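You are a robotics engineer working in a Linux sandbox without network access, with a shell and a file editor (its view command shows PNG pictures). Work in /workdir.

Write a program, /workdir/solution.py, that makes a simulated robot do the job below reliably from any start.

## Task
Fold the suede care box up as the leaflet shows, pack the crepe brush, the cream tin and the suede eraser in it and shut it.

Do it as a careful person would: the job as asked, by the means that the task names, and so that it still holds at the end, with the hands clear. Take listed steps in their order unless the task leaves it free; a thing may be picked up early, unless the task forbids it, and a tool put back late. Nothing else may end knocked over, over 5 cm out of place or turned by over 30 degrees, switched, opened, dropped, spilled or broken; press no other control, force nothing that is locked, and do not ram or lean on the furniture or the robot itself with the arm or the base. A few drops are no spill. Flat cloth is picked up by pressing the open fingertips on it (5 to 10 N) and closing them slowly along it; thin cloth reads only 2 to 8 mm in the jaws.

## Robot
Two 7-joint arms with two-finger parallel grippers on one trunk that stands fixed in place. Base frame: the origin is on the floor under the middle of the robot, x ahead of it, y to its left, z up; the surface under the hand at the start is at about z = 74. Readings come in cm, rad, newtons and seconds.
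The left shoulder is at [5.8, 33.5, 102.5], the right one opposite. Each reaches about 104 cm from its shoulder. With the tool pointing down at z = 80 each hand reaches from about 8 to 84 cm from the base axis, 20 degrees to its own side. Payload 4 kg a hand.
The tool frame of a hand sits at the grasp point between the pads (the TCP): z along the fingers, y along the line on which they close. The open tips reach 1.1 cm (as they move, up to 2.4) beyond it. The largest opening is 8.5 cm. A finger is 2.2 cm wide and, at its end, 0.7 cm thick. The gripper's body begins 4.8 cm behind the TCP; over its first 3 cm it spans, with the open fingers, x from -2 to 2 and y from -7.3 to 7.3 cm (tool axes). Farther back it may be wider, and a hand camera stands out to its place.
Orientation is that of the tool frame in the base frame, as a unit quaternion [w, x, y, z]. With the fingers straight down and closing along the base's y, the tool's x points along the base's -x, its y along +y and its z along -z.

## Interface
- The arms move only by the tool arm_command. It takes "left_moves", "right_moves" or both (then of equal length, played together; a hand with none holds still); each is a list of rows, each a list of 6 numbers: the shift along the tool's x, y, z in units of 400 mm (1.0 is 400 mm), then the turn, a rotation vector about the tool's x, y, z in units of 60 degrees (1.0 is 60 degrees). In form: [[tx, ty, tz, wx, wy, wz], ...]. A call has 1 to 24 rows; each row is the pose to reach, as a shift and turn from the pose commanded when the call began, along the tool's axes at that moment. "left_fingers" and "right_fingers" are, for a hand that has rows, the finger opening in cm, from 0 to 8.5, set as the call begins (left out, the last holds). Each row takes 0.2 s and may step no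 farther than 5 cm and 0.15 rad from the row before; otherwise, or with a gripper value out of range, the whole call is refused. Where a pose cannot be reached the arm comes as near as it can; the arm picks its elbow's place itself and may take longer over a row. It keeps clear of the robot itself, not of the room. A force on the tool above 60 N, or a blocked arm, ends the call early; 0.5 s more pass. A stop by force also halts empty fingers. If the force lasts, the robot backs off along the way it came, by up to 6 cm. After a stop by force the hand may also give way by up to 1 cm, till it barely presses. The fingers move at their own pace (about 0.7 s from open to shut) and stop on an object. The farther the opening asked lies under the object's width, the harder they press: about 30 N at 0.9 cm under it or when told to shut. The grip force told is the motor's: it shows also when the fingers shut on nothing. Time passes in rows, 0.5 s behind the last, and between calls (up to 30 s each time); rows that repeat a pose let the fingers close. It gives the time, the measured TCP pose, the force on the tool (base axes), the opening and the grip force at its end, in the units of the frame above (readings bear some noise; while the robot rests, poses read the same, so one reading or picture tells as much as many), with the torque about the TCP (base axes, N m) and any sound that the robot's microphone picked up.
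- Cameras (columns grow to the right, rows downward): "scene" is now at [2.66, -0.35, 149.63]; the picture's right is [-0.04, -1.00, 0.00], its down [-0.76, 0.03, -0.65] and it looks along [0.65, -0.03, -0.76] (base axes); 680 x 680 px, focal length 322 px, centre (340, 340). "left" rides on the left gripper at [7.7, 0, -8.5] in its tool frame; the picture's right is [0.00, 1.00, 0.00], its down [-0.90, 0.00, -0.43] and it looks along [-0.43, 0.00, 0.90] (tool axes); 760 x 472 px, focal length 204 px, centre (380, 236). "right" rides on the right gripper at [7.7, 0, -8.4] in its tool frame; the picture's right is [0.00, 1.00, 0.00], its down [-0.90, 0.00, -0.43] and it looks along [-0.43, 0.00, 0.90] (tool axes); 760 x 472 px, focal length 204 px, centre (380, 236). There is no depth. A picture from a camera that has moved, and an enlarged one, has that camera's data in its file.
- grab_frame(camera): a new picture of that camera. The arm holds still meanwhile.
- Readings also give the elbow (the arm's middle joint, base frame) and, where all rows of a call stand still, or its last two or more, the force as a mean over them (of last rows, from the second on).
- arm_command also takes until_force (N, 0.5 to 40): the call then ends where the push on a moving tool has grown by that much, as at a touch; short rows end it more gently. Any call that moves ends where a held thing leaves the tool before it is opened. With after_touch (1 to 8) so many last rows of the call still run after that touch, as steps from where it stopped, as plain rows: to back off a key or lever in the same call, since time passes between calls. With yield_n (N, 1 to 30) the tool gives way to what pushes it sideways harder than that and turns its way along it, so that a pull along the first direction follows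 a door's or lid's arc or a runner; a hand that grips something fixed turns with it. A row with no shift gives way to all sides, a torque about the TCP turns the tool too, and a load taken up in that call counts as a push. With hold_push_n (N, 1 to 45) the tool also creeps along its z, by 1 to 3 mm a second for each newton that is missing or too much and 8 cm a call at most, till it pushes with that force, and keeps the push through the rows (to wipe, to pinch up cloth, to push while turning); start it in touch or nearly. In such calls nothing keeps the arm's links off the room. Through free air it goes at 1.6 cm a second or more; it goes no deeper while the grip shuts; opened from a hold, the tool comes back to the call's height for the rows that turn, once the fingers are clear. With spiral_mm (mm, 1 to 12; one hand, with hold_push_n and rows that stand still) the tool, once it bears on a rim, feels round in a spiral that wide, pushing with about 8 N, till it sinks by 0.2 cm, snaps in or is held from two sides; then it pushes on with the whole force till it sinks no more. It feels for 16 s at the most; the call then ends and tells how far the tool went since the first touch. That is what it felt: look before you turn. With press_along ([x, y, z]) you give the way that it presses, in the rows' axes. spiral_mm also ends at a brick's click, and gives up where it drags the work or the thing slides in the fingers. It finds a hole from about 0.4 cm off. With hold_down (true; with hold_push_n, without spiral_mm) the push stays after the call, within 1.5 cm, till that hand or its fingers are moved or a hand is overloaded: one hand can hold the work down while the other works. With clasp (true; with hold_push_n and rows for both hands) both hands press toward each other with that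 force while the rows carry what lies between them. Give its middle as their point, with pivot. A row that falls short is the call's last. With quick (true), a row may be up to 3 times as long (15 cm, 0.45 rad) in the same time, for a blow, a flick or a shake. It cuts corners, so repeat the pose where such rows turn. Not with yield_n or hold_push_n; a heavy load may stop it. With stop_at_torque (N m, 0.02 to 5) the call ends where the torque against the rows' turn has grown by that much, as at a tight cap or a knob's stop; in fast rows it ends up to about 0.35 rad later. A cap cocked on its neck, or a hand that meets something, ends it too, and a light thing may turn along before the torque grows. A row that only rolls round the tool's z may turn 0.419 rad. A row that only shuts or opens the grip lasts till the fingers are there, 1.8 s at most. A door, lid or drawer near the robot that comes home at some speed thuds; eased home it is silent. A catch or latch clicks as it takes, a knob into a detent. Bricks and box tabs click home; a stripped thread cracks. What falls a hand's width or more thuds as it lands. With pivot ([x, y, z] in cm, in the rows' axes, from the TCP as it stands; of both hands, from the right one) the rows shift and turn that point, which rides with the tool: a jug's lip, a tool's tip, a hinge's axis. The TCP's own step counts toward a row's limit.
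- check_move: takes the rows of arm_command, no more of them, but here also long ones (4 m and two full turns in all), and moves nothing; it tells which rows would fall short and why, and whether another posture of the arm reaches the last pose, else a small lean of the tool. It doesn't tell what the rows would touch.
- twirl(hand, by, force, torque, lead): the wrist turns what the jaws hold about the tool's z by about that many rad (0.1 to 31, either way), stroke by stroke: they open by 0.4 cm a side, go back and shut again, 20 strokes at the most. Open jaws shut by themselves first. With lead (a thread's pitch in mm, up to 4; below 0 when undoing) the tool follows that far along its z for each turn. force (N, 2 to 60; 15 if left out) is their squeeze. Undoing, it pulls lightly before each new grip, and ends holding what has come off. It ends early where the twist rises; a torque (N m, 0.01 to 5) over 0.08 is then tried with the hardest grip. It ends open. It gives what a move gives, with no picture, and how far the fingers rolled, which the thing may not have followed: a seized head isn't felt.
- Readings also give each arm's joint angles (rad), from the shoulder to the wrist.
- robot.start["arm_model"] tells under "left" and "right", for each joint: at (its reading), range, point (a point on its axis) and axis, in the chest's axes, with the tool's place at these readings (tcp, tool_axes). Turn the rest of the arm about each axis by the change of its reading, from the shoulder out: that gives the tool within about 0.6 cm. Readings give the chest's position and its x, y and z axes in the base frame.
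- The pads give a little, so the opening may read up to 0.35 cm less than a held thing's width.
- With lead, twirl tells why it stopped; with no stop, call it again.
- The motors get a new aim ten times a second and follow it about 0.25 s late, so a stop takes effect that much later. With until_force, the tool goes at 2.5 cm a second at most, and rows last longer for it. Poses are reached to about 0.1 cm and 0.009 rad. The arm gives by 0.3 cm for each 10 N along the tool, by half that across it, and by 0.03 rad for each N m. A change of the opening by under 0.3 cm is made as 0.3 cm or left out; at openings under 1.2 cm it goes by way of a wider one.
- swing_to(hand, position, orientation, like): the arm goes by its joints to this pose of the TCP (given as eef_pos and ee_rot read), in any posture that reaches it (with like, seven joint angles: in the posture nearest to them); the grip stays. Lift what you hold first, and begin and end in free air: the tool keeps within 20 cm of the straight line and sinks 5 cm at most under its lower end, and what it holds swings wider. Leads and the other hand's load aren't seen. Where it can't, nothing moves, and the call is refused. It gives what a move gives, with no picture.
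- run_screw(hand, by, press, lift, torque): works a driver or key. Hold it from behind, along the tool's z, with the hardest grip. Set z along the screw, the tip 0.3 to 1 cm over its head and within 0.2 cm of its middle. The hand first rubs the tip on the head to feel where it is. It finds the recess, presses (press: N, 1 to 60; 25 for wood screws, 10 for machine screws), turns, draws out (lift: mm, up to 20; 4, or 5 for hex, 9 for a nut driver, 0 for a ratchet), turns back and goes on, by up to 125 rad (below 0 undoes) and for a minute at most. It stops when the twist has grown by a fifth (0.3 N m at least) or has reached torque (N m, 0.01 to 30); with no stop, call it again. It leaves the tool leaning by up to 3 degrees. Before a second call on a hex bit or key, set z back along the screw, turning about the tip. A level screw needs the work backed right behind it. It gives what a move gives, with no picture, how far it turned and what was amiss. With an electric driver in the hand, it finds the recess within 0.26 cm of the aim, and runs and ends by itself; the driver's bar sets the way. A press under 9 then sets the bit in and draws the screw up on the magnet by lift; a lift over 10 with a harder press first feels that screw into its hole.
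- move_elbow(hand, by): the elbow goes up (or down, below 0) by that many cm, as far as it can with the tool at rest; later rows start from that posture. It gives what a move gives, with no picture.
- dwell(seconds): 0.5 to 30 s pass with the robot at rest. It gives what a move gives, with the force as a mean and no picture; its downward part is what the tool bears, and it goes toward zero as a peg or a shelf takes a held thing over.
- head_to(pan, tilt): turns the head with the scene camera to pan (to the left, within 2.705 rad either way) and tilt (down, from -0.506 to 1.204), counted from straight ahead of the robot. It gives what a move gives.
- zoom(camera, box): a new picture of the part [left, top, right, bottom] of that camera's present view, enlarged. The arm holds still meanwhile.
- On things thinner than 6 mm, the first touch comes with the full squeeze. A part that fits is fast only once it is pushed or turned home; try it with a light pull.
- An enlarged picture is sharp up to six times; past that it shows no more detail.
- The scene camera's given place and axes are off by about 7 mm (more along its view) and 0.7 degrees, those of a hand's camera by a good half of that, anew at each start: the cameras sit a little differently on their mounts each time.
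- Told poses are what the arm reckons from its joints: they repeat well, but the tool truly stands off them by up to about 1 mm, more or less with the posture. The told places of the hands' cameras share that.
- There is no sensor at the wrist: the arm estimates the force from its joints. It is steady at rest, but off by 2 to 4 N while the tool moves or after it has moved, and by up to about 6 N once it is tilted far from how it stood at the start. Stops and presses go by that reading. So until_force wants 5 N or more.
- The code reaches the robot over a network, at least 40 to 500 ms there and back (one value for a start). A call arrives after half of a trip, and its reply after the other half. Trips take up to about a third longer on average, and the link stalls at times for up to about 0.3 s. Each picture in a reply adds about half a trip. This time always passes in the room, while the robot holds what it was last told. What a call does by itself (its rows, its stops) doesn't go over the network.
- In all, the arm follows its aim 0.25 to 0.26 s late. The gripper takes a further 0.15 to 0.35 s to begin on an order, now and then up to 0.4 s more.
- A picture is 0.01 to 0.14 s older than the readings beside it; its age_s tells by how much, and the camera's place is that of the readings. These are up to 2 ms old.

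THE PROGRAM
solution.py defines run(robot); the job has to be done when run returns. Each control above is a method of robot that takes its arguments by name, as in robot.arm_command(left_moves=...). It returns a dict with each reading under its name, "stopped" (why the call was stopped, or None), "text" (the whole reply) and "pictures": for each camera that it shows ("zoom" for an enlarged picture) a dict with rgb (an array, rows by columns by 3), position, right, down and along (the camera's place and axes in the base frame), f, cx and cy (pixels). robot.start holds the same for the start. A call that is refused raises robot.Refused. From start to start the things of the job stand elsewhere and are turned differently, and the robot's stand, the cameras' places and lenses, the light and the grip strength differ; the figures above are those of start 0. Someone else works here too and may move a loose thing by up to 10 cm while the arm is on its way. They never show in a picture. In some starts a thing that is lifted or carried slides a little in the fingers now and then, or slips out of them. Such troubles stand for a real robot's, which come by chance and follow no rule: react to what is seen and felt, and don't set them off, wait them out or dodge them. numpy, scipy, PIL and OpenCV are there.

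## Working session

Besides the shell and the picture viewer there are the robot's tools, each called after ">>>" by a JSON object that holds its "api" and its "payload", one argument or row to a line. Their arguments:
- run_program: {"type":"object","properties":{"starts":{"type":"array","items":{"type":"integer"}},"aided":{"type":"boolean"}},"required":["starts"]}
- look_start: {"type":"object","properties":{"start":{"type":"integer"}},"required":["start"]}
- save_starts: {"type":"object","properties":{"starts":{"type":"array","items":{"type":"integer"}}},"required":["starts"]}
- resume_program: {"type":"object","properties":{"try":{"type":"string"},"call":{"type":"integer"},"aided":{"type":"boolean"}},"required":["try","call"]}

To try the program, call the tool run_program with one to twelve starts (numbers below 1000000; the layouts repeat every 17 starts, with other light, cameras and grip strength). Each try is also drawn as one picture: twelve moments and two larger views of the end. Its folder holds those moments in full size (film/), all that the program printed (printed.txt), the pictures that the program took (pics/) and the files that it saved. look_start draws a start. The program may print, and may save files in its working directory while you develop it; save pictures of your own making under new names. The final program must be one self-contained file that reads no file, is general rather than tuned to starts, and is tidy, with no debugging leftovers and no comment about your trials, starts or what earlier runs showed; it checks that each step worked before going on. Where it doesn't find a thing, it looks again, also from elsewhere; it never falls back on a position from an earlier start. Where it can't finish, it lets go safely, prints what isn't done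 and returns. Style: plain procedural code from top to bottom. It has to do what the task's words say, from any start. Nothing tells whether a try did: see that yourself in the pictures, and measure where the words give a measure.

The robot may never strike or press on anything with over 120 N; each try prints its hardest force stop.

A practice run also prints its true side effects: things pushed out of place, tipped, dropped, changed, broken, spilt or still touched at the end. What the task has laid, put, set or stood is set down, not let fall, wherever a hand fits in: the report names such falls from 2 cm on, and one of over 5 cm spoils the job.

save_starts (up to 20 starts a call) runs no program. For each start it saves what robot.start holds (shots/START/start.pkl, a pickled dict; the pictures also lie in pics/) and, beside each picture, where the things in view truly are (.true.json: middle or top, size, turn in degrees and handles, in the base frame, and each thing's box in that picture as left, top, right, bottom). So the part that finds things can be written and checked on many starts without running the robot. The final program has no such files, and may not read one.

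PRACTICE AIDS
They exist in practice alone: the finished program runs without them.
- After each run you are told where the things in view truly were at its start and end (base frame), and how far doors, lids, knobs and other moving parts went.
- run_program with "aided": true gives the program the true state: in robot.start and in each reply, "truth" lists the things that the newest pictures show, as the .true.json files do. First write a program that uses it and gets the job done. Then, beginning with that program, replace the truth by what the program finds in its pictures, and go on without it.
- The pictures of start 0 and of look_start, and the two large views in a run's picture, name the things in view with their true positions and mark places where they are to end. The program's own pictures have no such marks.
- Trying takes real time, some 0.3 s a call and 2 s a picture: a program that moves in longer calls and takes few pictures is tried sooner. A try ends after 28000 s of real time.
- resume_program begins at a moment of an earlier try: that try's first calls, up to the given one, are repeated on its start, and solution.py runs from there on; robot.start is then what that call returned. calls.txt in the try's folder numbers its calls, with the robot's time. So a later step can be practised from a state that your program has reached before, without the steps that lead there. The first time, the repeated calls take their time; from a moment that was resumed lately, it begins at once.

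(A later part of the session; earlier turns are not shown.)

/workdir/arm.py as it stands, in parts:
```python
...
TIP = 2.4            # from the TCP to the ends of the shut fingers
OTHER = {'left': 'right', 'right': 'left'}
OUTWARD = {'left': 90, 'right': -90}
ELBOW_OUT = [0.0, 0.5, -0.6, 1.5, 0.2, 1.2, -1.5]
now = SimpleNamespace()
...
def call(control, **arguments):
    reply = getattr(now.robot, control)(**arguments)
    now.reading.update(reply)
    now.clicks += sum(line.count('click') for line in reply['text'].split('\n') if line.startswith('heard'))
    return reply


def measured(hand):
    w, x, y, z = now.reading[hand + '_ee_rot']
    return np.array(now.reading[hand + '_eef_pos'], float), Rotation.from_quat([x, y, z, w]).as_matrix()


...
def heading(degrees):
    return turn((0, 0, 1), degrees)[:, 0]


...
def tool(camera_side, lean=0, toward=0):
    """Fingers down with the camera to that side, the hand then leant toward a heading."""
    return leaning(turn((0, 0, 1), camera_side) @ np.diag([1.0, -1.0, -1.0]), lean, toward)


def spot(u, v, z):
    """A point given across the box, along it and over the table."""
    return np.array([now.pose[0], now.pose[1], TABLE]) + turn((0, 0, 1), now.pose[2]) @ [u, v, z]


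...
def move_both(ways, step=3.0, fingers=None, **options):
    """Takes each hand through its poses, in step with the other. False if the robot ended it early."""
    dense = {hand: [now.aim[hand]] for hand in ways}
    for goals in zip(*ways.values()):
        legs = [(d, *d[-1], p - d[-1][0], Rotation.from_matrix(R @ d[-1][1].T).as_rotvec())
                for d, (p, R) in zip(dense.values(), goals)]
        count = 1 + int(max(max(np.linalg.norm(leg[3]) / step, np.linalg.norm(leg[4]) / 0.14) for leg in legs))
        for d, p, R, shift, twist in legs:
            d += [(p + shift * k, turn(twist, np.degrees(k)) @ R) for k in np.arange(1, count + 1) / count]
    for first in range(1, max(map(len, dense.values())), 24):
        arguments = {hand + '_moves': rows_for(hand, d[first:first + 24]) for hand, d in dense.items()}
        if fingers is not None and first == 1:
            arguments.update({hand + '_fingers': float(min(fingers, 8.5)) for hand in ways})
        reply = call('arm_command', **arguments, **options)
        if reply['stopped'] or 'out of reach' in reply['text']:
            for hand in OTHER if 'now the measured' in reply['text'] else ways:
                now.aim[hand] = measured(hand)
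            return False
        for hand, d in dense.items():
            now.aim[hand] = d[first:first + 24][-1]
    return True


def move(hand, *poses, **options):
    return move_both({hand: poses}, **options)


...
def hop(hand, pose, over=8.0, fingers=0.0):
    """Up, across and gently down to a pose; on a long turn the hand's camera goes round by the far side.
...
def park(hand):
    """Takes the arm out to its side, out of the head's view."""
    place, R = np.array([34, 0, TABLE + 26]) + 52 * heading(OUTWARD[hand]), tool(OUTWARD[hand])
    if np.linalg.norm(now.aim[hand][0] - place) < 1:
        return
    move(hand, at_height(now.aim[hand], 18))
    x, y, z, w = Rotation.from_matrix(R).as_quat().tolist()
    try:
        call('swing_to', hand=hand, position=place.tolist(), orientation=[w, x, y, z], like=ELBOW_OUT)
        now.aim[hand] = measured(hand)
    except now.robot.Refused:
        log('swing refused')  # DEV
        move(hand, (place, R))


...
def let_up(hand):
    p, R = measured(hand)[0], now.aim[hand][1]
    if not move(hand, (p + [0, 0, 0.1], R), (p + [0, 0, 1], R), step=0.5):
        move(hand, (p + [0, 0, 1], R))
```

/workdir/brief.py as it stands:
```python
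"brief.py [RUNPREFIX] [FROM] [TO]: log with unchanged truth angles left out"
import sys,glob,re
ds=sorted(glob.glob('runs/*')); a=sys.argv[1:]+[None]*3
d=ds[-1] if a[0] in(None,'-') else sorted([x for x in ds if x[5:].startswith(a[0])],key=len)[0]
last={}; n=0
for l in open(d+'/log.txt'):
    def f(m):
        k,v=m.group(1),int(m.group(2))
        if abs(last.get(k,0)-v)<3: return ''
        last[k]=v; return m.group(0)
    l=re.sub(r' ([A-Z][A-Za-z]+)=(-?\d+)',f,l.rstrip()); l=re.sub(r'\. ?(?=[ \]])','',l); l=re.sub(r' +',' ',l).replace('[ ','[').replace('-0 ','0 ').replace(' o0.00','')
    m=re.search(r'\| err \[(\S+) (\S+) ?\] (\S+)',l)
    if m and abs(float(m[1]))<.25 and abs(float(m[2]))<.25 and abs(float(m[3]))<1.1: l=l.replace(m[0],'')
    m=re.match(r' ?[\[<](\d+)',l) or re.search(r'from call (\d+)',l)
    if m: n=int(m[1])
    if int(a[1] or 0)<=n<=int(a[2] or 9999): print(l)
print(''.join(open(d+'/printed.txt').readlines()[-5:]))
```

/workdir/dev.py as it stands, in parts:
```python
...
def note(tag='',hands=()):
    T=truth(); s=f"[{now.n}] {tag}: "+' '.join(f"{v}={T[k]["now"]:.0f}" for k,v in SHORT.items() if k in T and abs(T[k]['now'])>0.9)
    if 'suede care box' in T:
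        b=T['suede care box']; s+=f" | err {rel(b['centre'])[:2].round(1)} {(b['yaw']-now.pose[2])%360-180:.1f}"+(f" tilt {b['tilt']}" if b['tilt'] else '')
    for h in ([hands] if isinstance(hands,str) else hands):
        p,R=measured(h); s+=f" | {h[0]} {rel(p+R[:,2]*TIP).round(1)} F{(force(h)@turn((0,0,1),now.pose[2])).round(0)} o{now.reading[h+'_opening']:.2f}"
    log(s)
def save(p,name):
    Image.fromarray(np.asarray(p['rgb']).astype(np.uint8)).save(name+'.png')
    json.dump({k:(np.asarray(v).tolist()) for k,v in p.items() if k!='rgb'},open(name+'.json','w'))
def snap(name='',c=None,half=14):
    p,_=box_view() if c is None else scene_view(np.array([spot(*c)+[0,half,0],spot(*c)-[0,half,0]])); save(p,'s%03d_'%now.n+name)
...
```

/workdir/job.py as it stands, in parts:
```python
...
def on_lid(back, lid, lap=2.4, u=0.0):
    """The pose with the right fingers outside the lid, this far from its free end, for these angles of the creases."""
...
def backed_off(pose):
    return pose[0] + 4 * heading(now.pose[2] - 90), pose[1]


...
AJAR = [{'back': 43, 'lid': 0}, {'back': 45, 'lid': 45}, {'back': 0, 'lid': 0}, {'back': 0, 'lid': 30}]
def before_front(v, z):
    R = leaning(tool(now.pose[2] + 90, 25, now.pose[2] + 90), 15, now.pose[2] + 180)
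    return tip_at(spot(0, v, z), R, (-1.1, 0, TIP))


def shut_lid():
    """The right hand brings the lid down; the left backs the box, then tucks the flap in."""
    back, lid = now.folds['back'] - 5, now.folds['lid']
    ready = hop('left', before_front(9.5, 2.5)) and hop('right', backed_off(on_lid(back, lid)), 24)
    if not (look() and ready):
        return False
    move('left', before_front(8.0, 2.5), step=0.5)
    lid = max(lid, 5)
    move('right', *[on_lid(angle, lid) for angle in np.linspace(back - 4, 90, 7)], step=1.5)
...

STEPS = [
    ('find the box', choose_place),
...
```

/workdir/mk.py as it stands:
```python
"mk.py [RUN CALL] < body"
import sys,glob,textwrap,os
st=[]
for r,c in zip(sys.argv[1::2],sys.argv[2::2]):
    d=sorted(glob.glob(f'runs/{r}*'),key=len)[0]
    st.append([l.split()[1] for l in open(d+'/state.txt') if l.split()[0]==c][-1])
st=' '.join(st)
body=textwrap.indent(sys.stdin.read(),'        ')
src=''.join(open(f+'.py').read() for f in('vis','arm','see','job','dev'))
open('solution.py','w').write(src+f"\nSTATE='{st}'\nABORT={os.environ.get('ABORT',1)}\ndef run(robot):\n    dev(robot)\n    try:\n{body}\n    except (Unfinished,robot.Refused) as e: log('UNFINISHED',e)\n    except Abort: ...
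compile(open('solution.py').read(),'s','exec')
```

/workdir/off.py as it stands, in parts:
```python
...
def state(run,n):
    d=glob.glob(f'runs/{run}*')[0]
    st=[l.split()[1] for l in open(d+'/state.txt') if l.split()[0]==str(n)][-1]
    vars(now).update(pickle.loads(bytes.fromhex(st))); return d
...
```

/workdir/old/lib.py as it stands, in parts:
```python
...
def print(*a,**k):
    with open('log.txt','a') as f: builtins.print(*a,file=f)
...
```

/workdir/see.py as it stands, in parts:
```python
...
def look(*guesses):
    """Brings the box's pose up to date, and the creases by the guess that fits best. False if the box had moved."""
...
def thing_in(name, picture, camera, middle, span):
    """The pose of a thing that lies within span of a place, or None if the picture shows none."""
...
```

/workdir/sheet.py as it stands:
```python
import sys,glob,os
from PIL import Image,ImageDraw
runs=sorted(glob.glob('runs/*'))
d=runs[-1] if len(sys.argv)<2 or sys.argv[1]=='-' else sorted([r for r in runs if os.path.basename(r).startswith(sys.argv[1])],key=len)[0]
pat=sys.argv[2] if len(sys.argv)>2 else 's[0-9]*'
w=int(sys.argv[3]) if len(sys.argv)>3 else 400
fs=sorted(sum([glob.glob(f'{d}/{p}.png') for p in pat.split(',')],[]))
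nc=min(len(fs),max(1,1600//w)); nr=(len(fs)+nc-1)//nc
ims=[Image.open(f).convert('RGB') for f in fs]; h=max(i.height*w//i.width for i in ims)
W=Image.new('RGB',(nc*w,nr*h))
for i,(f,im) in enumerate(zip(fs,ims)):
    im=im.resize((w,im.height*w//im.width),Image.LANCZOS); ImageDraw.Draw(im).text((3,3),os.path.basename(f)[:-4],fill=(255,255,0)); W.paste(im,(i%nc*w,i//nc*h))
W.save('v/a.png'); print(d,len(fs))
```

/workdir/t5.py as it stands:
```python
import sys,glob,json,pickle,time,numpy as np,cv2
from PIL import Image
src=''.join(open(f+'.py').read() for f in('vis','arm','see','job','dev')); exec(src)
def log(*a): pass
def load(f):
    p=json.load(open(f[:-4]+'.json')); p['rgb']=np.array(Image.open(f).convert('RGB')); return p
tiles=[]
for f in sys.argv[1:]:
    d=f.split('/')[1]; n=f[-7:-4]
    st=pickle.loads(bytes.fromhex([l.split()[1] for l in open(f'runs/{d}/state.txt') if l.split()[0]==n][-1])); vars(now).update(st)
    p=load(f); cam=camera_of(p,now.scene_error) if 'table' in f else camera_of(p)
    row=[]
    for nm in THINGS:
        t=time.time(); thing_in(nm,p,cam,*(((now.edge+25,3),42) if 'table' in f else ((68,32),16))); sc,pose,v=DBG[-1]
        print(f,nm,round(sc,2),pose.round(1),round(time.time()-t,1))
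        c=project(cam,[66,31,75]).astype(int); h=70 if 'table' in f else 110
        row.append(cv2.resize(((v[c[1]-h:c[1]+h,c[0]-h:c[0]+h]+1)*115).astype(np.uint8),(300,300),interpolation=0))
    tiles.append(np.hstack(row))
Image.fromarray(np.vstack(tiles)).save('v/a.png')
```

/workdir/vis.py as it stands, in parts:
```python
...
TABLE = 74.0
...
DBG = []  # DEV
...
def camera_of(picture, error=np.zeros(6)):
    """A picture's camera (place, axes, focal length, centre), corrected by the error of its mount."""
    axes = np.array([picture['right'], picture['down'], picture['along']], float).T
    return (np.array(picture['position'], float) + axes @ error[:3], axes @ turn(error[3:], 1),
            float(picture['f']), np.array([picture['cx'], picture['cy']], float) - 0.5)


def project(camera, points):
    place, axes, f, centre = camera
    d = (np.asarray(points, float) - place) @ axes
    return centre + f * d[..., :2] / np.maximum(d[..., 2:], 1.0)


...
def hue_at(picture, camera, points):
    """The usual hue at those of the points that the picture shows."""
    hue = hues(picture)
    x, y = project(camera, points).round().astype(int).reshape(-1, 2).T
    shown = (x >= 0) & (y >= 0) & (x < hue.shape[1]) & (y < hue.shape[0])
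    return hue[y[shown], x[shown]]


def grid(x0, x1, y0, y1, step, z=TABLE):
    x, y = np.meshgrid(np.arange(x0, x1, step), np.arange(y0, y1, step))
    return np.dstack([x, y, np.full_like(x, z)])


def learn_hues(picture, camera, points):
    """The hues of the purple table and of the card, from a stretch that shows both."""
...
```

View /workdir/v/a.png

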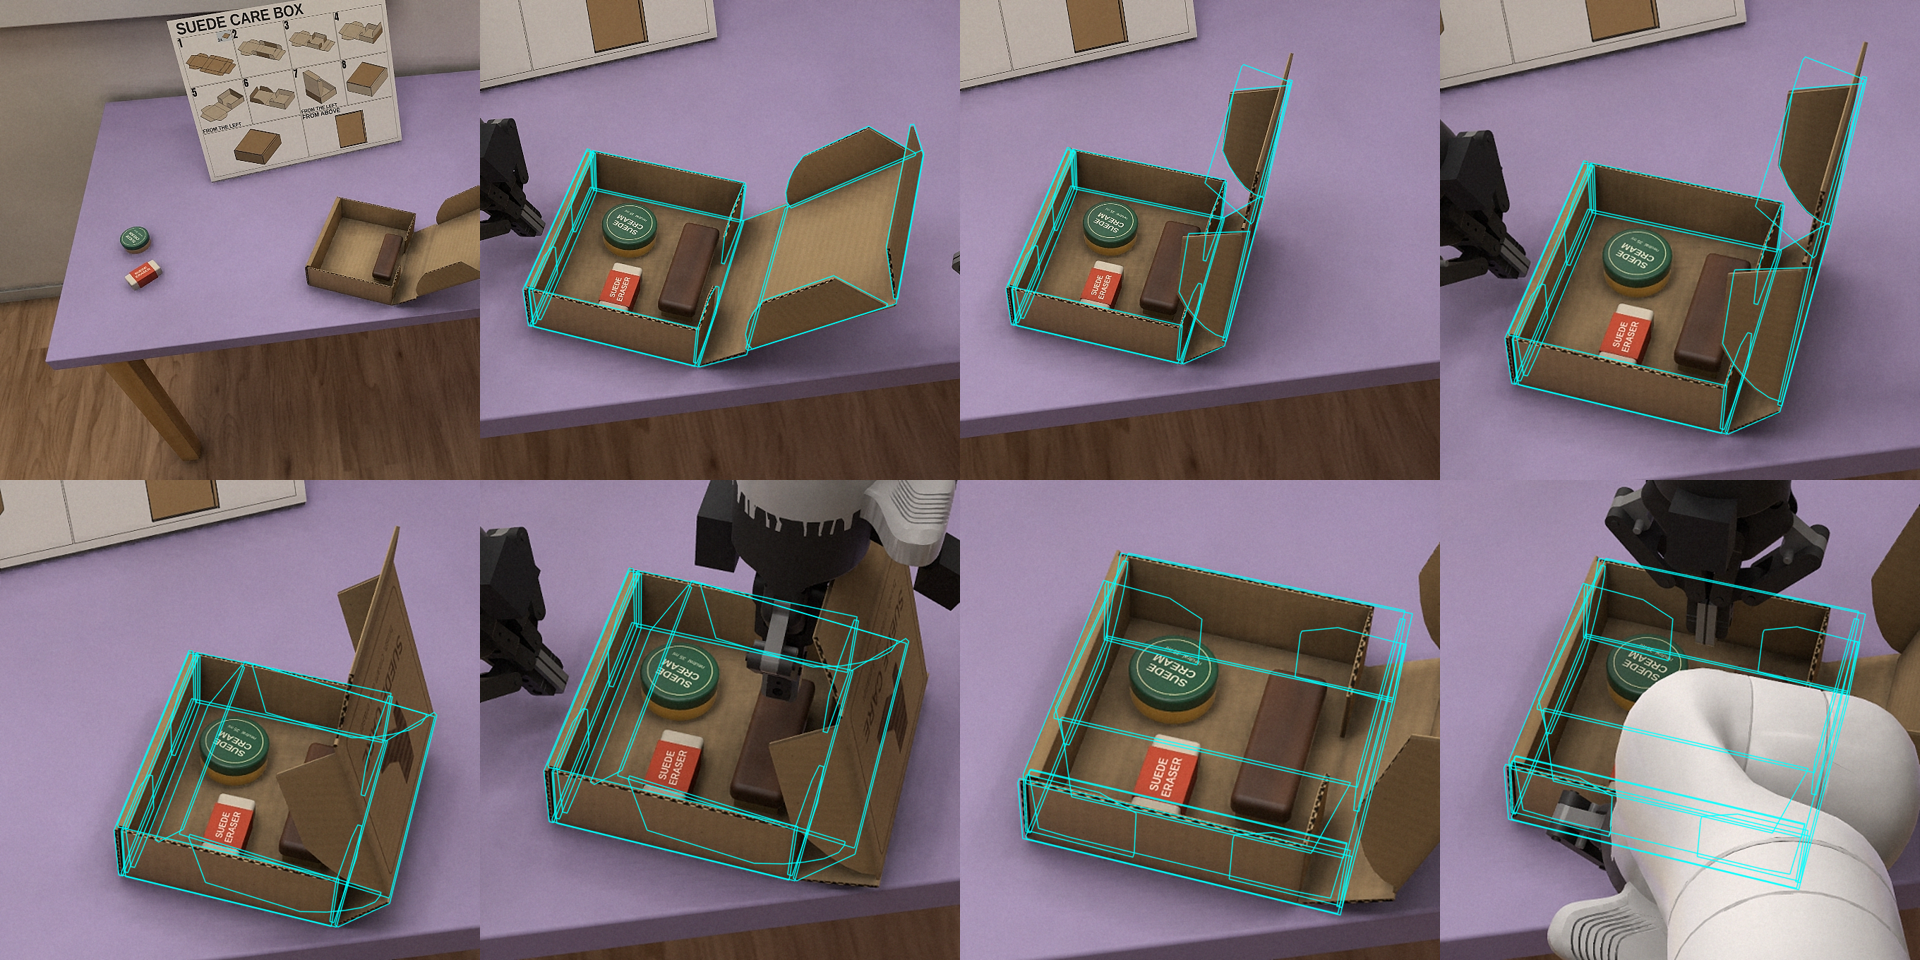

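```bash
cd /workdir && cat > t8.py <<'E'
import sys,pickle,numpy as np
np.set_printoptions(suppress=True,precision=2)
d=sys.argv[1]; calls=dict((l.split()[0],l.split()[-1]) for l in open(d+'/calls.txt') if l.split())
for l in open(d+'/state.txt'):
    n,h=l.split()
    if int(sys.argv[2])<=int(n)<=int(sys.argv[3]):
        s=pickle.loads(bytes.fromhex(h))
        print(n,calls.get(n),*[f"{hd[0]} {np.array(s['reading'][hd+'_eef_pos'])} d{np.array(s['reading'][hd+'_eef_pos'])-s['aim'][hd][0]}" for hd in('left','right')])
E
python3 t8.py runs/058_start29 449 490
cat > /tmp/body.py <<'E'
old=note
def note2(tag='',hands=()):
    old(tag,hands); snap(tag,(0,2,5),13)
globals()['note']=lambda tag='',hands=(): (note2 if tag in('lid','pushed','tucked','down') else old)(tag,hands)
shut_lid()
E
ABORT=0 python3 mk.py 058_start29 465 < /tmp/body.py
```

```text
449 arm_command l [57.91 -8.2  77.07] d[-0.23 -0.19  0.22] r [ 33.97 -52.02 100.03] d[ 0.03 -0.01 -0.05]
450 arm_command l [57.94 -8.2  94.31] d[-0.2  -0.19 -0.09] r [ 33.96 -52.02 100.03] d[ 0.02 -0.01 -0.05]
451 swing_to l [33.92 51.99 99.94] d[0. 0. 0.] r [ 33.97 -52.01 100.03] d[ 0.03  0.   -0.05]
452 zoom l [33.92 51.99 99.94] d[0. 0. 0.] r [ 33.97 -52.01 100.03] d[ 0.03  0.   -0.05]
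453 zoom l [33.92 51.99 99.94] d[0. 0. 0.] r [ 33.97 -52.01 100.03] d[ 0.03  0.   -0.05]
454 zoom l [33.92 51.99 99.94] d[0. 0. 0.] r [ 33.97 -52.01 100.03] d[ 0.03  0.   -0.05]
455 zoom l [33.92 51.99 99.94] d[0. 0. 0.] r [ 33.97 -52.01 100.03] d[ 0.03  0.   -0.05]
456 arm_command l [ 33.93  51.96 100.41] d[ 0.01 -0.03  0.01] r [ 33.97 -52.02 100.03] d[ 0.03 -0.01 -0.05]
457 arm_command l [ 60.66 -10.4  100.54] d[-0.09 -0.08  0.14] r [ 33.97 -52.02 100.04] d[ 0.03 -0.01 -0.04]
458 arm_command l [ 60.69 -10.39 100.22] d[-0.06 -0.07  0.1 ] r [ 33.97 -52.02 100.03] d[ 0.03 -0.01 -0.05]
459 grab_frame l [ 60.69 -10.39 100.22] d[-0.06 -0.07  0.1 ] r [ 33.97 -52.02 100.03] d[ 0.03 -0.01 -0.05]
460 arm_command l [ 60.68 -10.39 100.24] d[-0.07 -0.07  0.12] r [ 33.97 -52.02 100.03] d[ 0.03 -0.01 -0.05]
461 swing_to l [33.93 51.99 99.94] d[0. 0. 0.] r [ 33.97 -52.01 100.03] d[ 0.03  0.   -0.05]
462 zoom l [33.93 51.99 99.94] d[0. 0. 0.] r [ 33.97 -52.01 100.03] d[ 0.03  0.   -0.05]
463 zoom l [33.93 51.99 99.94] d[0. 0. 0.] r [ 33.97 -52.01 100.03] d[ 0.03  0.   -0.05]
464 zoom l [33.93 51.99 99.94] d[0. 0. 0.] r [ 33.97 -52.01 100.03] d[ 0.03  0.   -0.05]
465 zoom l [33.93 51.99 99.94] d[0. 0. 0.] r [ 33.97 -52.01 100.03] d[ 0.03  0.   -0.05]
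466 arm_command l [33.97 51.99 99.94] d[0.04 0.   0.  ] r [ 33.97 -52.02 100.03] d[ 0.03 -0.01 -0.05]
467 arm_command l [65.95 -0.6  84.63] d[-0.06 -0.2   0.23] r [ 33.97 -52.02 100.04] d[ 0.03 -0.01 -0.04]
468 arm_command l [66.02 -0.6  78.59] d[ 0.01 -0.2   0.44] r [ 33.97 -52.02 100.03] d[ 0.03 -0.01 -0.05]
469 arm_command l [66.01 -0.59 78.56] d[ 0.   -0.19  0.41] r [ 50.17 -36.24 100.26] d[ 0.14  0.02 -0.14]
470 arm_command l [66.01 -0.6  78.56] d[ 0.   -0.2   0.41] r [ 50.11 -36.29  85.62] d[ 0.08 -0.03 -0.1 ]
471 zoom l [66.01 -0.6  78.56] d[ 0.   -0.2   0.41] r [ 50.11 -36.29  85.62] d[ 0.08 -0.03 -0.1 ]
472 arm_command l [65.37 -1.91 78.53] d[-0.01 -0.15  0.38] r [ 50.12 -36.28  85.64] d[ 0.09 -0.02 -0.08]
473 arm_command l [65.35 -1.91 78.52] d[-0.03 -0.15  0.37] r [ 58.02 -19.24  92.48] d[ 0.15 -0.06 -0.18]
474 arm_command l [65.33 -1.97 78.54] d[-0.05 -0.21  0.39] r [ 61.07 -12.25  84.24] d[ 0.   -0.03 -0.25]
475 arm_command l [64.71 -3.32 83.78] d[ 0.03 -0.02  0.33] r [ 61.11 -12.31  84.37] d[ 0.04 -0.09 -0.12]
476 arm_command l [64.94 -3.07 82.98] d[0.18 0.05 0.83] r [ 61.28 -11.97  84.16] d[ 0.05 -0.1   1.01]
477 arm_command l [65.36 -1.94 78.54] d[-0.02 -0.18  0.39] r [ 61.3  -11.96  84.15] d[ 0.07 -0.09  1.  ]
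478 arm_command l [65.48 -1.82 78.51] d[ 0.1  -0.06  0.36] r [ 61.55 -11.58  84.14] d[0. 0. 0.]
479 arm_command l [65.46 -1.82 78.54] d[ 0.08 -0.06  0.39] r [ 61.44 -11.55  85.07] d[-0.11  0.03 -0.07]
480 arm_command l [65.47 -1.85 79.8 ] d[ 0.01 -0.03  0.26] r [ 61.44 -11.55  85.09] d[-0.11  0.03 -0.05]
481 arm_command l [65.44 -1.77 94.74] d[-0.02  0.05  0.34] r [ 61.43 -11.54  85.07] d[-0.12  0.04 -0.07]
482 swing_to l [34.01 52.05 99.97] d[0. 0. 0.] r [ 61.44 -11.55  85.09] d[-0.11  0.03 -0.05]
483 arm_command l [33.99 52.06 99.97] d[-0.02  0.01  0.  ] r [ 61.51 -11.5   94.42] d[-0.04  0.08  0.02]
484 swing_to l [33.99 52.06 99.97] d[-0.02  0.01  0.  ] r [ 33.98 -52.   100.02] d[0. 0. 0.]
485 zoom l [33.99 52.06 99.97] d[-0.02  0.01  0.  ] r [ 33.98 -52.   100.02] d[0. 0. 0.]
486 arm_command l [66.02 -0.52 84.27] d[-0.07  0.03 -0.13] r [ 34.01 -51.98 100.01] d[ 0.03  0.02 -0.01]
487 arm_command l [66.01 -0.64 84.25] d[-0.08 -0.09 -0.15] r [ 34.01 -51.98 100.02] d[0.03 0.02 0.  ]
488 arm_command l [65.95 -0.62 77.99] d[-0.14 -0.07 -0.16] r [ 34.01 -51.98 100.02] d[0.03 0.02 0.  ]
489 arm_command l [65.97 -0.6  78.02] d[-0.12 -0.05 -0.13] r [ 53.99 -28.68 100.23] d[-0.06  0.11 -0.17]
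490 arm_command l [65.97 -0.62 78.01] d[-0.12 -0.07 -0.14] r [ 53.96 -28.78  90.78] d[-0.09  0.01 -0.21]
```

>>> {"api": "resume_program", "payload": {
  "try": "058_start29",
  "call": 465,
  "aided": true
}}

```text
start 29: the program ran to its end; ended at 1281 s after 27 calls; force stops 0; side effects: none; picture: runs/059_start29/film.png
truly, at the start (base frame, cm): suede care box middle [64.5, 4.1, 74.1], turned 179.0 degrees; crepe brush middle [79.9, 33.8, 75.3], turned 84.0 degrees; suede care box inside top [64.5, 3.9, 74.3], turned 179.0 degrees; cream tin middle [71.2, 30.6, 75.1], turned 43.0 degrees; suede eraser middle [62.8, 28.5, 74.9], turned -54.0 degrees; suede care box inner wall middle [64.9, 20.1, 74.1], turned to -0.0 degrees (shut 90.0, open 0.0); suede care box right front ear middle [53.5, 14.6, 74.1], turned to -0.0 degrees (shut 90.0, open 0.0); suede care box wall top middle [64.8, 17.2, 74.1], turned to -0.0 degrees (shut 90.0, open 0.0); suede care box front wall middle [64.7, 14.3, 74.1], turned to -0.0 degrees (shut 90.0, open 0.0); suede care box right back ear middle [53.1, -5.8, 74.1], turned to 0.0 degrees (shut 90.0, open 0.0); suede care box right side middle [53.3, 4.4, 74.1], turned to -0.0 degrees (shut 90.0, open 0.0); suede care box right lid wing middle [53.9, -15.9, 74.1], turned to 0.0 degrees (shut 90.0, open 0.0); suede care box left front ear middle [75.9, 14.1, 74.1], turned to -0.0 degrees (shut 90.0, open 0.0); suede care box back wall middle [64.3, -6.1, 74.1], turned to -0.0 degrees (shut 90.0, open 0.0); suede care box lid middle [64.0, -15.8, 74.1], turned to 0.0 degrees (shut 90.0, open 0.0)
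truly, at the end (base frame, cm): suede care box middle [61.6, -11.0, 74.1], turned 155.0 degrees; pincushion middle [64.0, -71.0, 75.5], turned -90.0 degrees
truly, parts that move: suede care box inner wall turns from 90 (shut) to 0 (open) degrees: -0 at the start, -0 to 97.7 on the way, 97.7 at the end; suede care box right front ear turns from 90 (shut) to 0 (open) degrees: -0 at the start, -0 to 89.6 on the way, 89.6 at the end; suede care box wall top turns from 90 (shut) to 0 (open) degrees: -0 at the start, -0 to 81.4 on the way, 81.4 at the end; suede care box front wall turns from 90 (shut) to 0 (open) degrees: -0 at the start, -0 to 89.5 on the way, 89.5 at the end; suede care box right back ear turns from 90 (shut) to 0 (open) degrees: 0 at the start, 0 to 90.1 on the way, 89.5 at the end; suede care box right side turns from 90 (shut) to 0 (open) degrees: -0 at the start, -0 to 90 on the way, 90 at the end; suede care box right lid wing turns from 90 (shut) to 0 (open) degrees: 0 at the start, 0 to 88.7 on the way, 88.7 at the end; suede care box left front ear turns from 90 (shut) to 0 (open) degrees: -0 at the start, -0 to -0 on the way, -0 at the end
```

```bash
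cd /workdir && python3 brief.py | cut -c1-190; python3 sheet.py - 's*_lid,s*_pushed,s*_tucked,s*_down' 400
```

```text
[471] look 1.00 d[0 0 0] : SL=90 SR=90 BEL=90 BER=94 FW=90 WT=81 IW=98 Flap=67 WL=89 WR=89 
[474] lid: BW=90 Lid=71  | l [0.2 8.9 2.4] F[-1 3 -1] | r [0.1 -1.3 7.9] F[1 -1 2]
[476] pushed: FEL=90 Flap=94  | l [0.1 7.4 7.7] F[1 6 0] | r [0.1 -1.4 8] F[1 -3 2]
[478] tucked: BW=87 Lid=83  | l [0.1 7.5 6.3] F[1 6 -0] | r [0.2 -1 6.7] F[-1 -3 5]
[481] down: Lid=94 Flap=86  | l [0.1 8.9 2.4] F[1 3 1] | r [0.1 -0.4 5] F[-2 -2 5]
[485] pressed:  | l [0.2 5.4 5.2] F[-1 4 5] | r [0.1 -0.4 5] F[-2 -2 5]
[492] look 1.00 d[0 -0.2 0] back=89 lid=93: 

runs/059_start29 4
```

View /workdir/v/a.png

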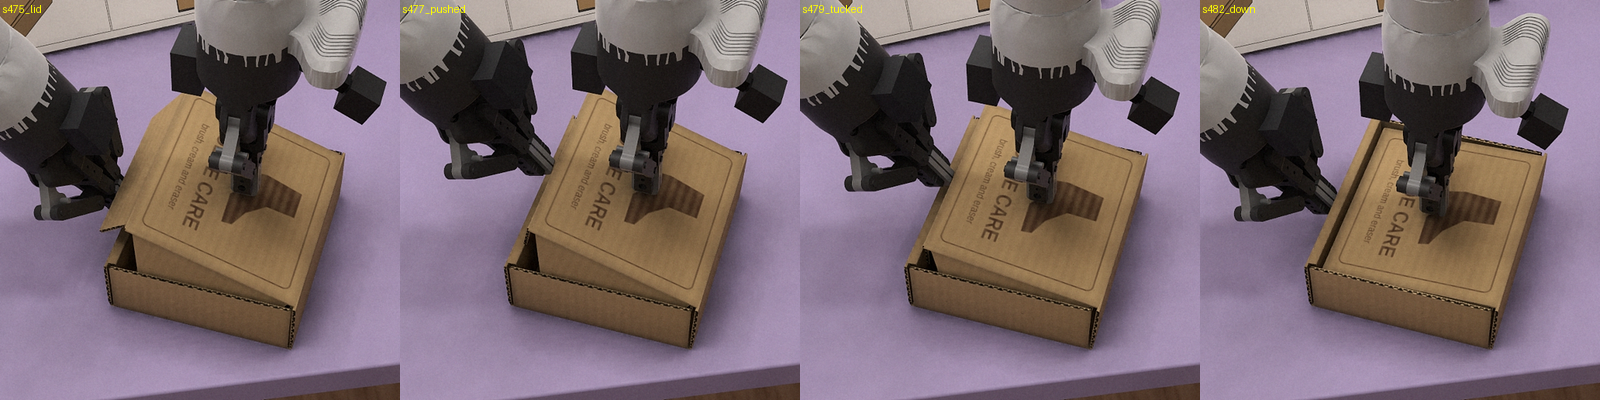

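```bash
cd /workdir && cat > t9.py <<'E'
import sys,pickle,glob,numpy as np
exec(''.join(open(f+'.py').read() for f in('vis','arm')))
np.set_printoptions(suppress=True,precision=2)
A=[]
for d in sorted(glob.glob('runs/05[78]*')):
    calls=dict((int(l.split()[0]),l.split()[-1]) for l in open(d+'/calls.txt') if l.split() and l.split()[0].isdigit())
    S={int(l.split()[0]):pickle.loads(bytes.fromhex(l.split()[1])) for l in open(d+'/state.txt')}
    for n in S:
        if calls.get(n)!='swing_to' or n-1 not in S: continue
        for h in OTHER:
            if np.linalg.norm(S[n]['aim'][h][0]-S[n-1]['aim'][h][0])<3: continue
            p0,R0=S[n]['aim'][h]; P,R=np.array([34,0,100])+52*heading(OUTWARD[h]),tool(OUTWARD[h])
            for m in range(n+1,n+15):
                if m+1 in S and np.linalg.norm(S[m]['aim'][h][0]-p0)>25:
                    m+=1; a=S[m]['aim'][h][0]; obs=np.array(S[m]['reading'][h+'_eef_pos'])
                    A.append(np.r_[obs-a,obs-(P+R@R0.T@(a-p0))]); break
A=np.array(A); print(len(A),'mean',A.mean(0),'\nstd',A.std(0),'\nmedian abs',np.median(abs(A),0),'\n90%',np.percentile(abs(A),90,0))
E
python3 t9.py; grep -h '<' runs/05[678]*/log.txt | sed 's/<[0-9]*>//; s/row [0-9]*/row N/' | sort | uniq -c | sort -rn | cut -c1-260
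```

```text
70 mean [-0.02 -0.01 -0.04  0.01 -0.   -0.  ] 
std [0.09 0.09 0.14 0.03 0.04 0.05] 
median abs [0.08 0.06 0.09 0.02 0.03 0.03] 
90% [0.15 0.16 0.21 0.05 0.07 0.08]
     17     stopped in row N (left hand): the force on the tool changed by as much as was asked; the commanded pose now lies on the row's line, as far along as the tool got
     10     heard: click, click
      9     stopped in row N (left hand): the held thing left the tool; the commanded pose is now the measured one
      5     right hand out of reach, approached as far as the arm can: row N (row 1: joint 7 at its end (1 is at the shoulder); short by 0.3 cm and 0.035 rad)
      4     right hand out of reach, approached as far as the arm can: row N (row 2: joint 7 at its end (1 is at the shoulder); short by 0.6 cm and 0.07 rad)
      1     stopped in row N (right hand): the force on the tool changed by as much as was asked; the commanded pose now lies on the row's line, as far along as the tool got
      1     right hand out of reach, approached as far as the arm can: row N (row 2: joint 7 at its end (1 is at the shoulder); short by 0.7 cm and 0.07 rad)
      1     right hand out of reach, approached as far as the arm can: row N (row 1: joint 7 at its end (1 is at the shoulder); short by 0.4 cm and 0.052 rad)
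      1     right hand out of reach, approached as far as the arm can: row N (row 18: joint 7 at its end (1 is at the shoulder); short by 0.8 cm and 0.105 rad)
      1     right hand out of reach, approached as far as the arm can: row N (row 18: joint 7 at its end (1 is at the shoulder); short by 0.7 cm and 0.07 rad)
      1     right hand out of reach, approached as far as the arm can: row N (row 17: joint 7 at its end (1 is at the shoulder); short by 0.9 cm and 0.105 rad)
      1     right hand out of reach, approached as far as the arm can: row N (row 17: joint 7 at its end (1 is at the shoulder); short by 0.8 cm and 0.105 rad)
      1     right hand out of reach, approached as far as the arm can: row N (row 16: joint 7 at its end (1 is at the shoulder); short by 0.4 cm and 0.052 rad)
```

```bash
cd /workdir && python3 - <<'E'
s=open('arm.py').read()
s=s.replace("""        call('swing_to', hand=hand, position=place.tolist(), orientation=[w, x, y, z], like=ELBOW_OUT)
        now.aim[hand] = measured(hand)
""","""        reply = call('swing_to', hand=hand, position=place.tolist(), orientation=[w, x, y, z], like=ELBOW_OUT)
        now.aim[hand] = measured(hand) if reply['stopped'] else (place, R)
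""")
s=s.replace("""                now.aim[hand] = measured(hand)
            return False
""","""                place, R = measured(hand)
                now.aim[hand] = place, now.aim[hand][1] if "row's line" in reply['text'] else R
            return False
""")
open('arm.py','w').write(s)
s=open('job.py').read()
a=s.index("def shut_lid():"); b=s.index("STEPS = [")
s=s[:a]+'''def press_lid_home():
    """With the flap tucked in and the box backed by the left hand, pushes the lid down and lets its creases set."""
    move('left', before_front(9.5, 7), before_front(9.5, 2.5), before_front(8.0, 2.5), step=1)
    move('right', on_lid(90, 85, 6), on_lid(90, 92, 6), step=0.3, until_force=12)
    note('down', OTHER)  # DEV
    if measured('right')[0][2] < TABLE + 5.9 + TIP:
        move('left', before_front(9.5, 3), before_front(9.5, 8), before_front(4.5, 7.5), step=1.5)
        move('left', before_front(4.5, 5), step=0.4)
        call('dwell', seconds=30)
        note('pressed', OTHER)  # DEV


def shut_lid():
    """The right hand brings the lid down; the left backs the box, then tucks the flap in behind the front wall."""
    back, lid = now.folds['back'] - 5, now.folds['lid']
    ready = hop('left', before_front(9.5, 2.5)) and hop('right', backed_off(on_lid(back, lid)), 24)
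    if not (look() and ready):
        return False
    move('left', before_front(8.0, 2.5), step=0.5)
    closing = np.linspace(max(lid, 5), 67, 9)
    move('right', *[on_lid(angle, closing[0]) for angle in np.linspace(back - 4, 90, 7)], step=1.5)
    move('right', *[on_lid(90, angle, np.interp(angle, [5, 67], [2.4, 6.4])) for angle in closing], step=1)
    note('lid', OTHER)  # DEV
    move('left', *[before_front(v, z) for v, z in ((10.8, 3), (10.8, 8.9), (10.8, 8.9), (5.7, 8.4))], step=0.7)
    note('pushed', OTHER)  # DEV
    move_both({'left': [before_front(6, 7), before_front(6.5, 6.5)],
               'right': [on_lid(90, 74, 6.4), on_lid(90, 80, 6.4)]}, step=0.3)
    note('tucked', OTHER)  # DEV
    if measured('right')[0][2] < now.aim['right'][0][2] + 0.5:
        press_lid_home()
    let_up('right')
    let_up('left')
    for hand in OTHER:
        park(hand)
    look({'back': 88, 'lid': 93}, {'back': 80, 'lid': 70}, {'back': 60, 'lid': 52}, *AJAR)
    return now.folds['back'] > 80 and now.folds['back'] + now.folds['lid'] > 176


'''+s[b:]
open('job.py','w').write(s)
E
ABORT=0 python3 mk.py 057_start29 383 <<< "steps(15)"
```

```text
(no output)
```

>>> {"api": "resume_program", "payload": {
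  "try": "057_start29",
  "call": 383,
  "aided": true
}}

```text
start 29: the program ran to its end; ended at 1301 s after 112 calls; force stops 0; side effects: none; picture: runs/060_start29/film.png
truly, at the start (base frame, cm): suede care box middle [64.5, 4.1, 74.1], turned 179.0 degrees; crepe brush middle [79.9, 33.8, 75.3], turned 84.0 degrees; suede care box inside top [64.5, 3.9, 74.3], turned 179.0 degrees; cream tin middle [71.2, 30.6, 75.1], turned 43.0 degrees; suede eraser middle [62.8, 28.5, 74.9], turned -54.0 degrees; suede care box inner wall middle [64.9, 20.1, 74.1], turned to -0.0 degrees (shut 90.0, open 0.0); suede care box right front ear middle [53.5, 14.6, 74.1], turned to -0.0 degrees (shut 90.0, open 0.0); suede care box wall top middle [64.8, 17.2, 74.1], turned to -0.0 degrees (shut 90.0, open 0.0); suede care box front wall middle [64.7, 14.3, 74.1], turned to -0.0 degrees (shut 90.0, open 0.0); suede care box right back ear middle [53.1, -5.8, 74.1], turned to 0.0 degrees (shut 90.0, open 0.0); suede care box right side middle [53.3, 4.4, 74.1], turned to -0.0 degrees (shut 90.0, open 0.0); suede care box right lid wing middle [53.9, -15.9, 74.1], turned to 0.0 degrees (shut 90.0, open 0.0); suede care box left front ear middle [75.9, 14.1, 74.1], turned to -0.0 degrees (shut 90.0, open 0.0); suede care box back wall middle [64.3, -6.1, 74.1], turned to -0.0 degrees (shut 90.0, open 0.0); suede care box lid middle [64.0, -15.8, 74.1], turned to 0.0 degrees (shut 90.0, open 0.0)
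truly, at the end (base frame, cm): suede care box middle [61.8, -10.9, 74.1], turned 155.0 degrees; crepe brush middle [60.5, -15.0, 75.6], turned 155.0 degrees; suede care box inside top [61.7, -11.1, 74.3], turned 155.0 degrees; cream tin middle [65.8, -10.4, 75.4], turned 44.0 degrees; suede eraser middle [58.9, -8.4, 75.2], turned -25.0 degrees; pincushion middle [64.0, -71.0, 75.5], turned -90.0 degrees
truly, parts that move: suede care box inner wall turns from 90 (shut) to 0 (open) degrees: -0 at the start, -0 to 97.7 on the way, 97.7 at the end; suede care box right front ear turns from 90 (shut) to 0 (open) degrees: -0 at the start, -0 to -0 on the way, -0 at the end; suede care box wall top turns from 90 (shut) to 0 (open) degrees: -0 at the start, -0 to 81.4 on the way, 81.4 at the end; suede care box front wall turns from 90 (shut) to 0 (open) degrees: -0 at the start, -0 to 89.5 on the way, 89.5 at the end; suede care box right back ear turns from 90 (shut) to 0 (open) degrees: 0 at the start, 0 to 90.1 on the way, 89.6 at the end; suede care box right side turns from 90 (shut) to 0 (open) degrees: -0 at the start, -0 to 90 on the way, 90 at the end; suede care box right lid wing turns from 90 (shut) to 0 (open) degrees: 0 at the start, 0 to 88.7 on the way, 88.7 at the end; suede care box left front ear turns from 90 (shut) to 0 (open) degrees: -0 at the start, -0 to -0 on the way, -0 at the end
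```

```bash
cd /workdir && python3 brief.py | cut -c1-150 | grep -v 'look 1.00 d\[-\?0\(.1\)\? -\?0.*\] : *$' | grep -vE '(tin|eraser) (0\.|1\.[5-9]|2\.)'
```

```text
## 15 pack the crepe brush (from call 383)
[386] look 1.00 d[0 0 0.1] : Flap=67 WL=89 WR=89 
[387] crepe brush 1.50 [68.1 33.5 120] rel[-12.6 43.2] err [-0.5 -0.4] 0 z75.3 tilt0
[387] cream tin 1.46 [66.1 29.8 120] rel[-12.9 39] err [0.1 -0.1] 78 z75.1 tilt0
[392] nudged [8 0 0]: FW=90 WT=81 IW=98  | l [-5 46.7 2.8] F[-1 2 6]
[397] crepe brush 1.69 [76.1 33.6 117] rel[-5.4 46.6] err [-0.4 -0.2] -2 z75.3 tilt0
[401] crepe brush 1.89 [77.2 33.7 120] rel[-4.5 47.2] err [0.7 -0.1] 1 z75.3 tilt0
[404] crepe brush 1.81 [77.2 33.5 120] rel[-4.4 47] err [0.7 -0.3] 1 z75.3 tilt0
[405] held:  | l [-5 46.4 0.8] F[-1 4 2] o3.40
[410] down: SL=90 SR=90 BEL=90 BER=94 BW=44  | l [1 -4 1.1] F[1 4 5] o3.40
[415] crepe brush 0.80 [56.1 44 0] rel[-27.9 47.7] err [-4.3 58.9] 25 z75.6 tilt0
[419] crepe brush 1.67 [61 -14.9 156] rel[1.1 -3.8] err [0.6 -0] 1 z75.6 tilt0
## 16 pack the cream tin (from call 419)
[430] held:  | l [-12.7 38.9 1] F[1 2 5] o5.12
[435] down:  | l [3.7 2.4 1.2] F[-1 1 8] o5.12
## 17 pack the suede eraser (from call 440)
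[450] held:  | l [-16.5 35.8 0.7] F[1 3 1] o2.60
[455] down:  | l [-3.2 1.3 1] F[1 3 5] o2.60
## 18 get all three things to lie inside (from call 460)
[462] crepe brush 0.80 [56.1 44 0] rel[-28 47.7] err [-4.3 59] 25 z75.6 tilt0
[466] crepe brush 1.68 [61.1 -14.9 156] rel[1.1 -3.7] err [0.7 0.1] 1 z75.6 tilt0
## 19 shut the lid (from call 472)
[481] lid: BW=90 Lid=67  | l [0.1 9 2.1] F[2 3 1] | r [0.1 -1.5 8.3] F[0 0 2]
[482] pushed: Flap=109  | l [0.1 7 7.9] F[0 9 0] | r [0.1 -1.6 8.4] F[-1 -2 2]
[483] tucked: Lid=78 Flap=102  | l [0.1 7.7 5.9] F[0 6 2] | r [0.1 -1 6.8] F[-3 -3 6]
[485] down: Lid=92 Flap=88  | l [0.1 9 2.1] F[2 3 1] | r [0.1 -0.4 5] F[-1 -3 5]
[488] pressed:  | l [0.2 5.5 5.2] F[-1 4 9] | r [0.2 -0.4 5] F[-1 -3 5]
[495] look 1.00 d[0.1 0 0.1] back=89 lid=93: 
ALL DONE
```

```bash
cd /workdir && cat > t10.py <<'E'
exec(open('t5.py').read().split("tiles=[]")[0])
tiles=[]
for f in ['runs/058_start29/table463.png','runs/057_start33/table445.png']:
    d=f.split('/')[1]; n=f[-7:-4]
    st=pickle.loads(bytes.fromhex([l.split()[1] for l in open(f'runs/{d}/state.txt') if l.split()[0]==n][-1])); vars(now).update(st)
    p=load(f); cam=camera_of(p,now.scene_error)
    thing_in('crepe brush',p,cam,spot(0,0,0),6); sc,pose,v=DBG[-1]; print(sc,pose)
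    table,_=learn_hues(p,cam,grid(now.edge,now.edge+60,-40,40,.5))
    for q in((0.5,-4.1,2.8),(0,0,.3),(-3,-1.3,.3),(0,5,.3),(8.4,0,3)): print(q,(hue_at(p,cam,spot(*q)[None])-table).round(2))
    c=project(cam,spot(0,0,2)).astype(int); h=90; sl=np.s_[c[1]-h:c[1]+h,c[0]-h:c[0]+h]
    tiles+=[cv2.resize(p['rgb'][sl],(330,330)),cv2.resize(np.dstack([((v[sl]+1)*115).astype(np.uint8)]*3),(330,330),interpolation=0)]
Image.fromarray(np.hstack(tiles)).save('v/a.png')
E
python3 t10.py
```

```text
1.4003761 [ 59.71 -14.95 159.  ]
(0.5, -4.1, 2.8) [[ 0.19 -0.34]]
(0, 0, 0.3) [[-0.01 -0.37]]
(-3, -1.3, 0.3) [[ 0.07 -0.51]]
(0, 5, 0.3) [[ 0.05 -0.48]]
(8.4, 0, 3) [[ 0.11 -0.58]]
1.5271046 [ 61.21 -18.19 159.  ]
(0.5, -4.1, 2.8) [[ 0.12 -0.34]]
(0, 0, 0.3) [[ 0.06 -0.51]]
(-3, -1.3, 0.3) [[ 0.07 -0.53]]
(0, 5, 0.3) [[ 0.08 -0.51]]
(8.4, 0, 3) [[ 0.14 -0.64]]
```

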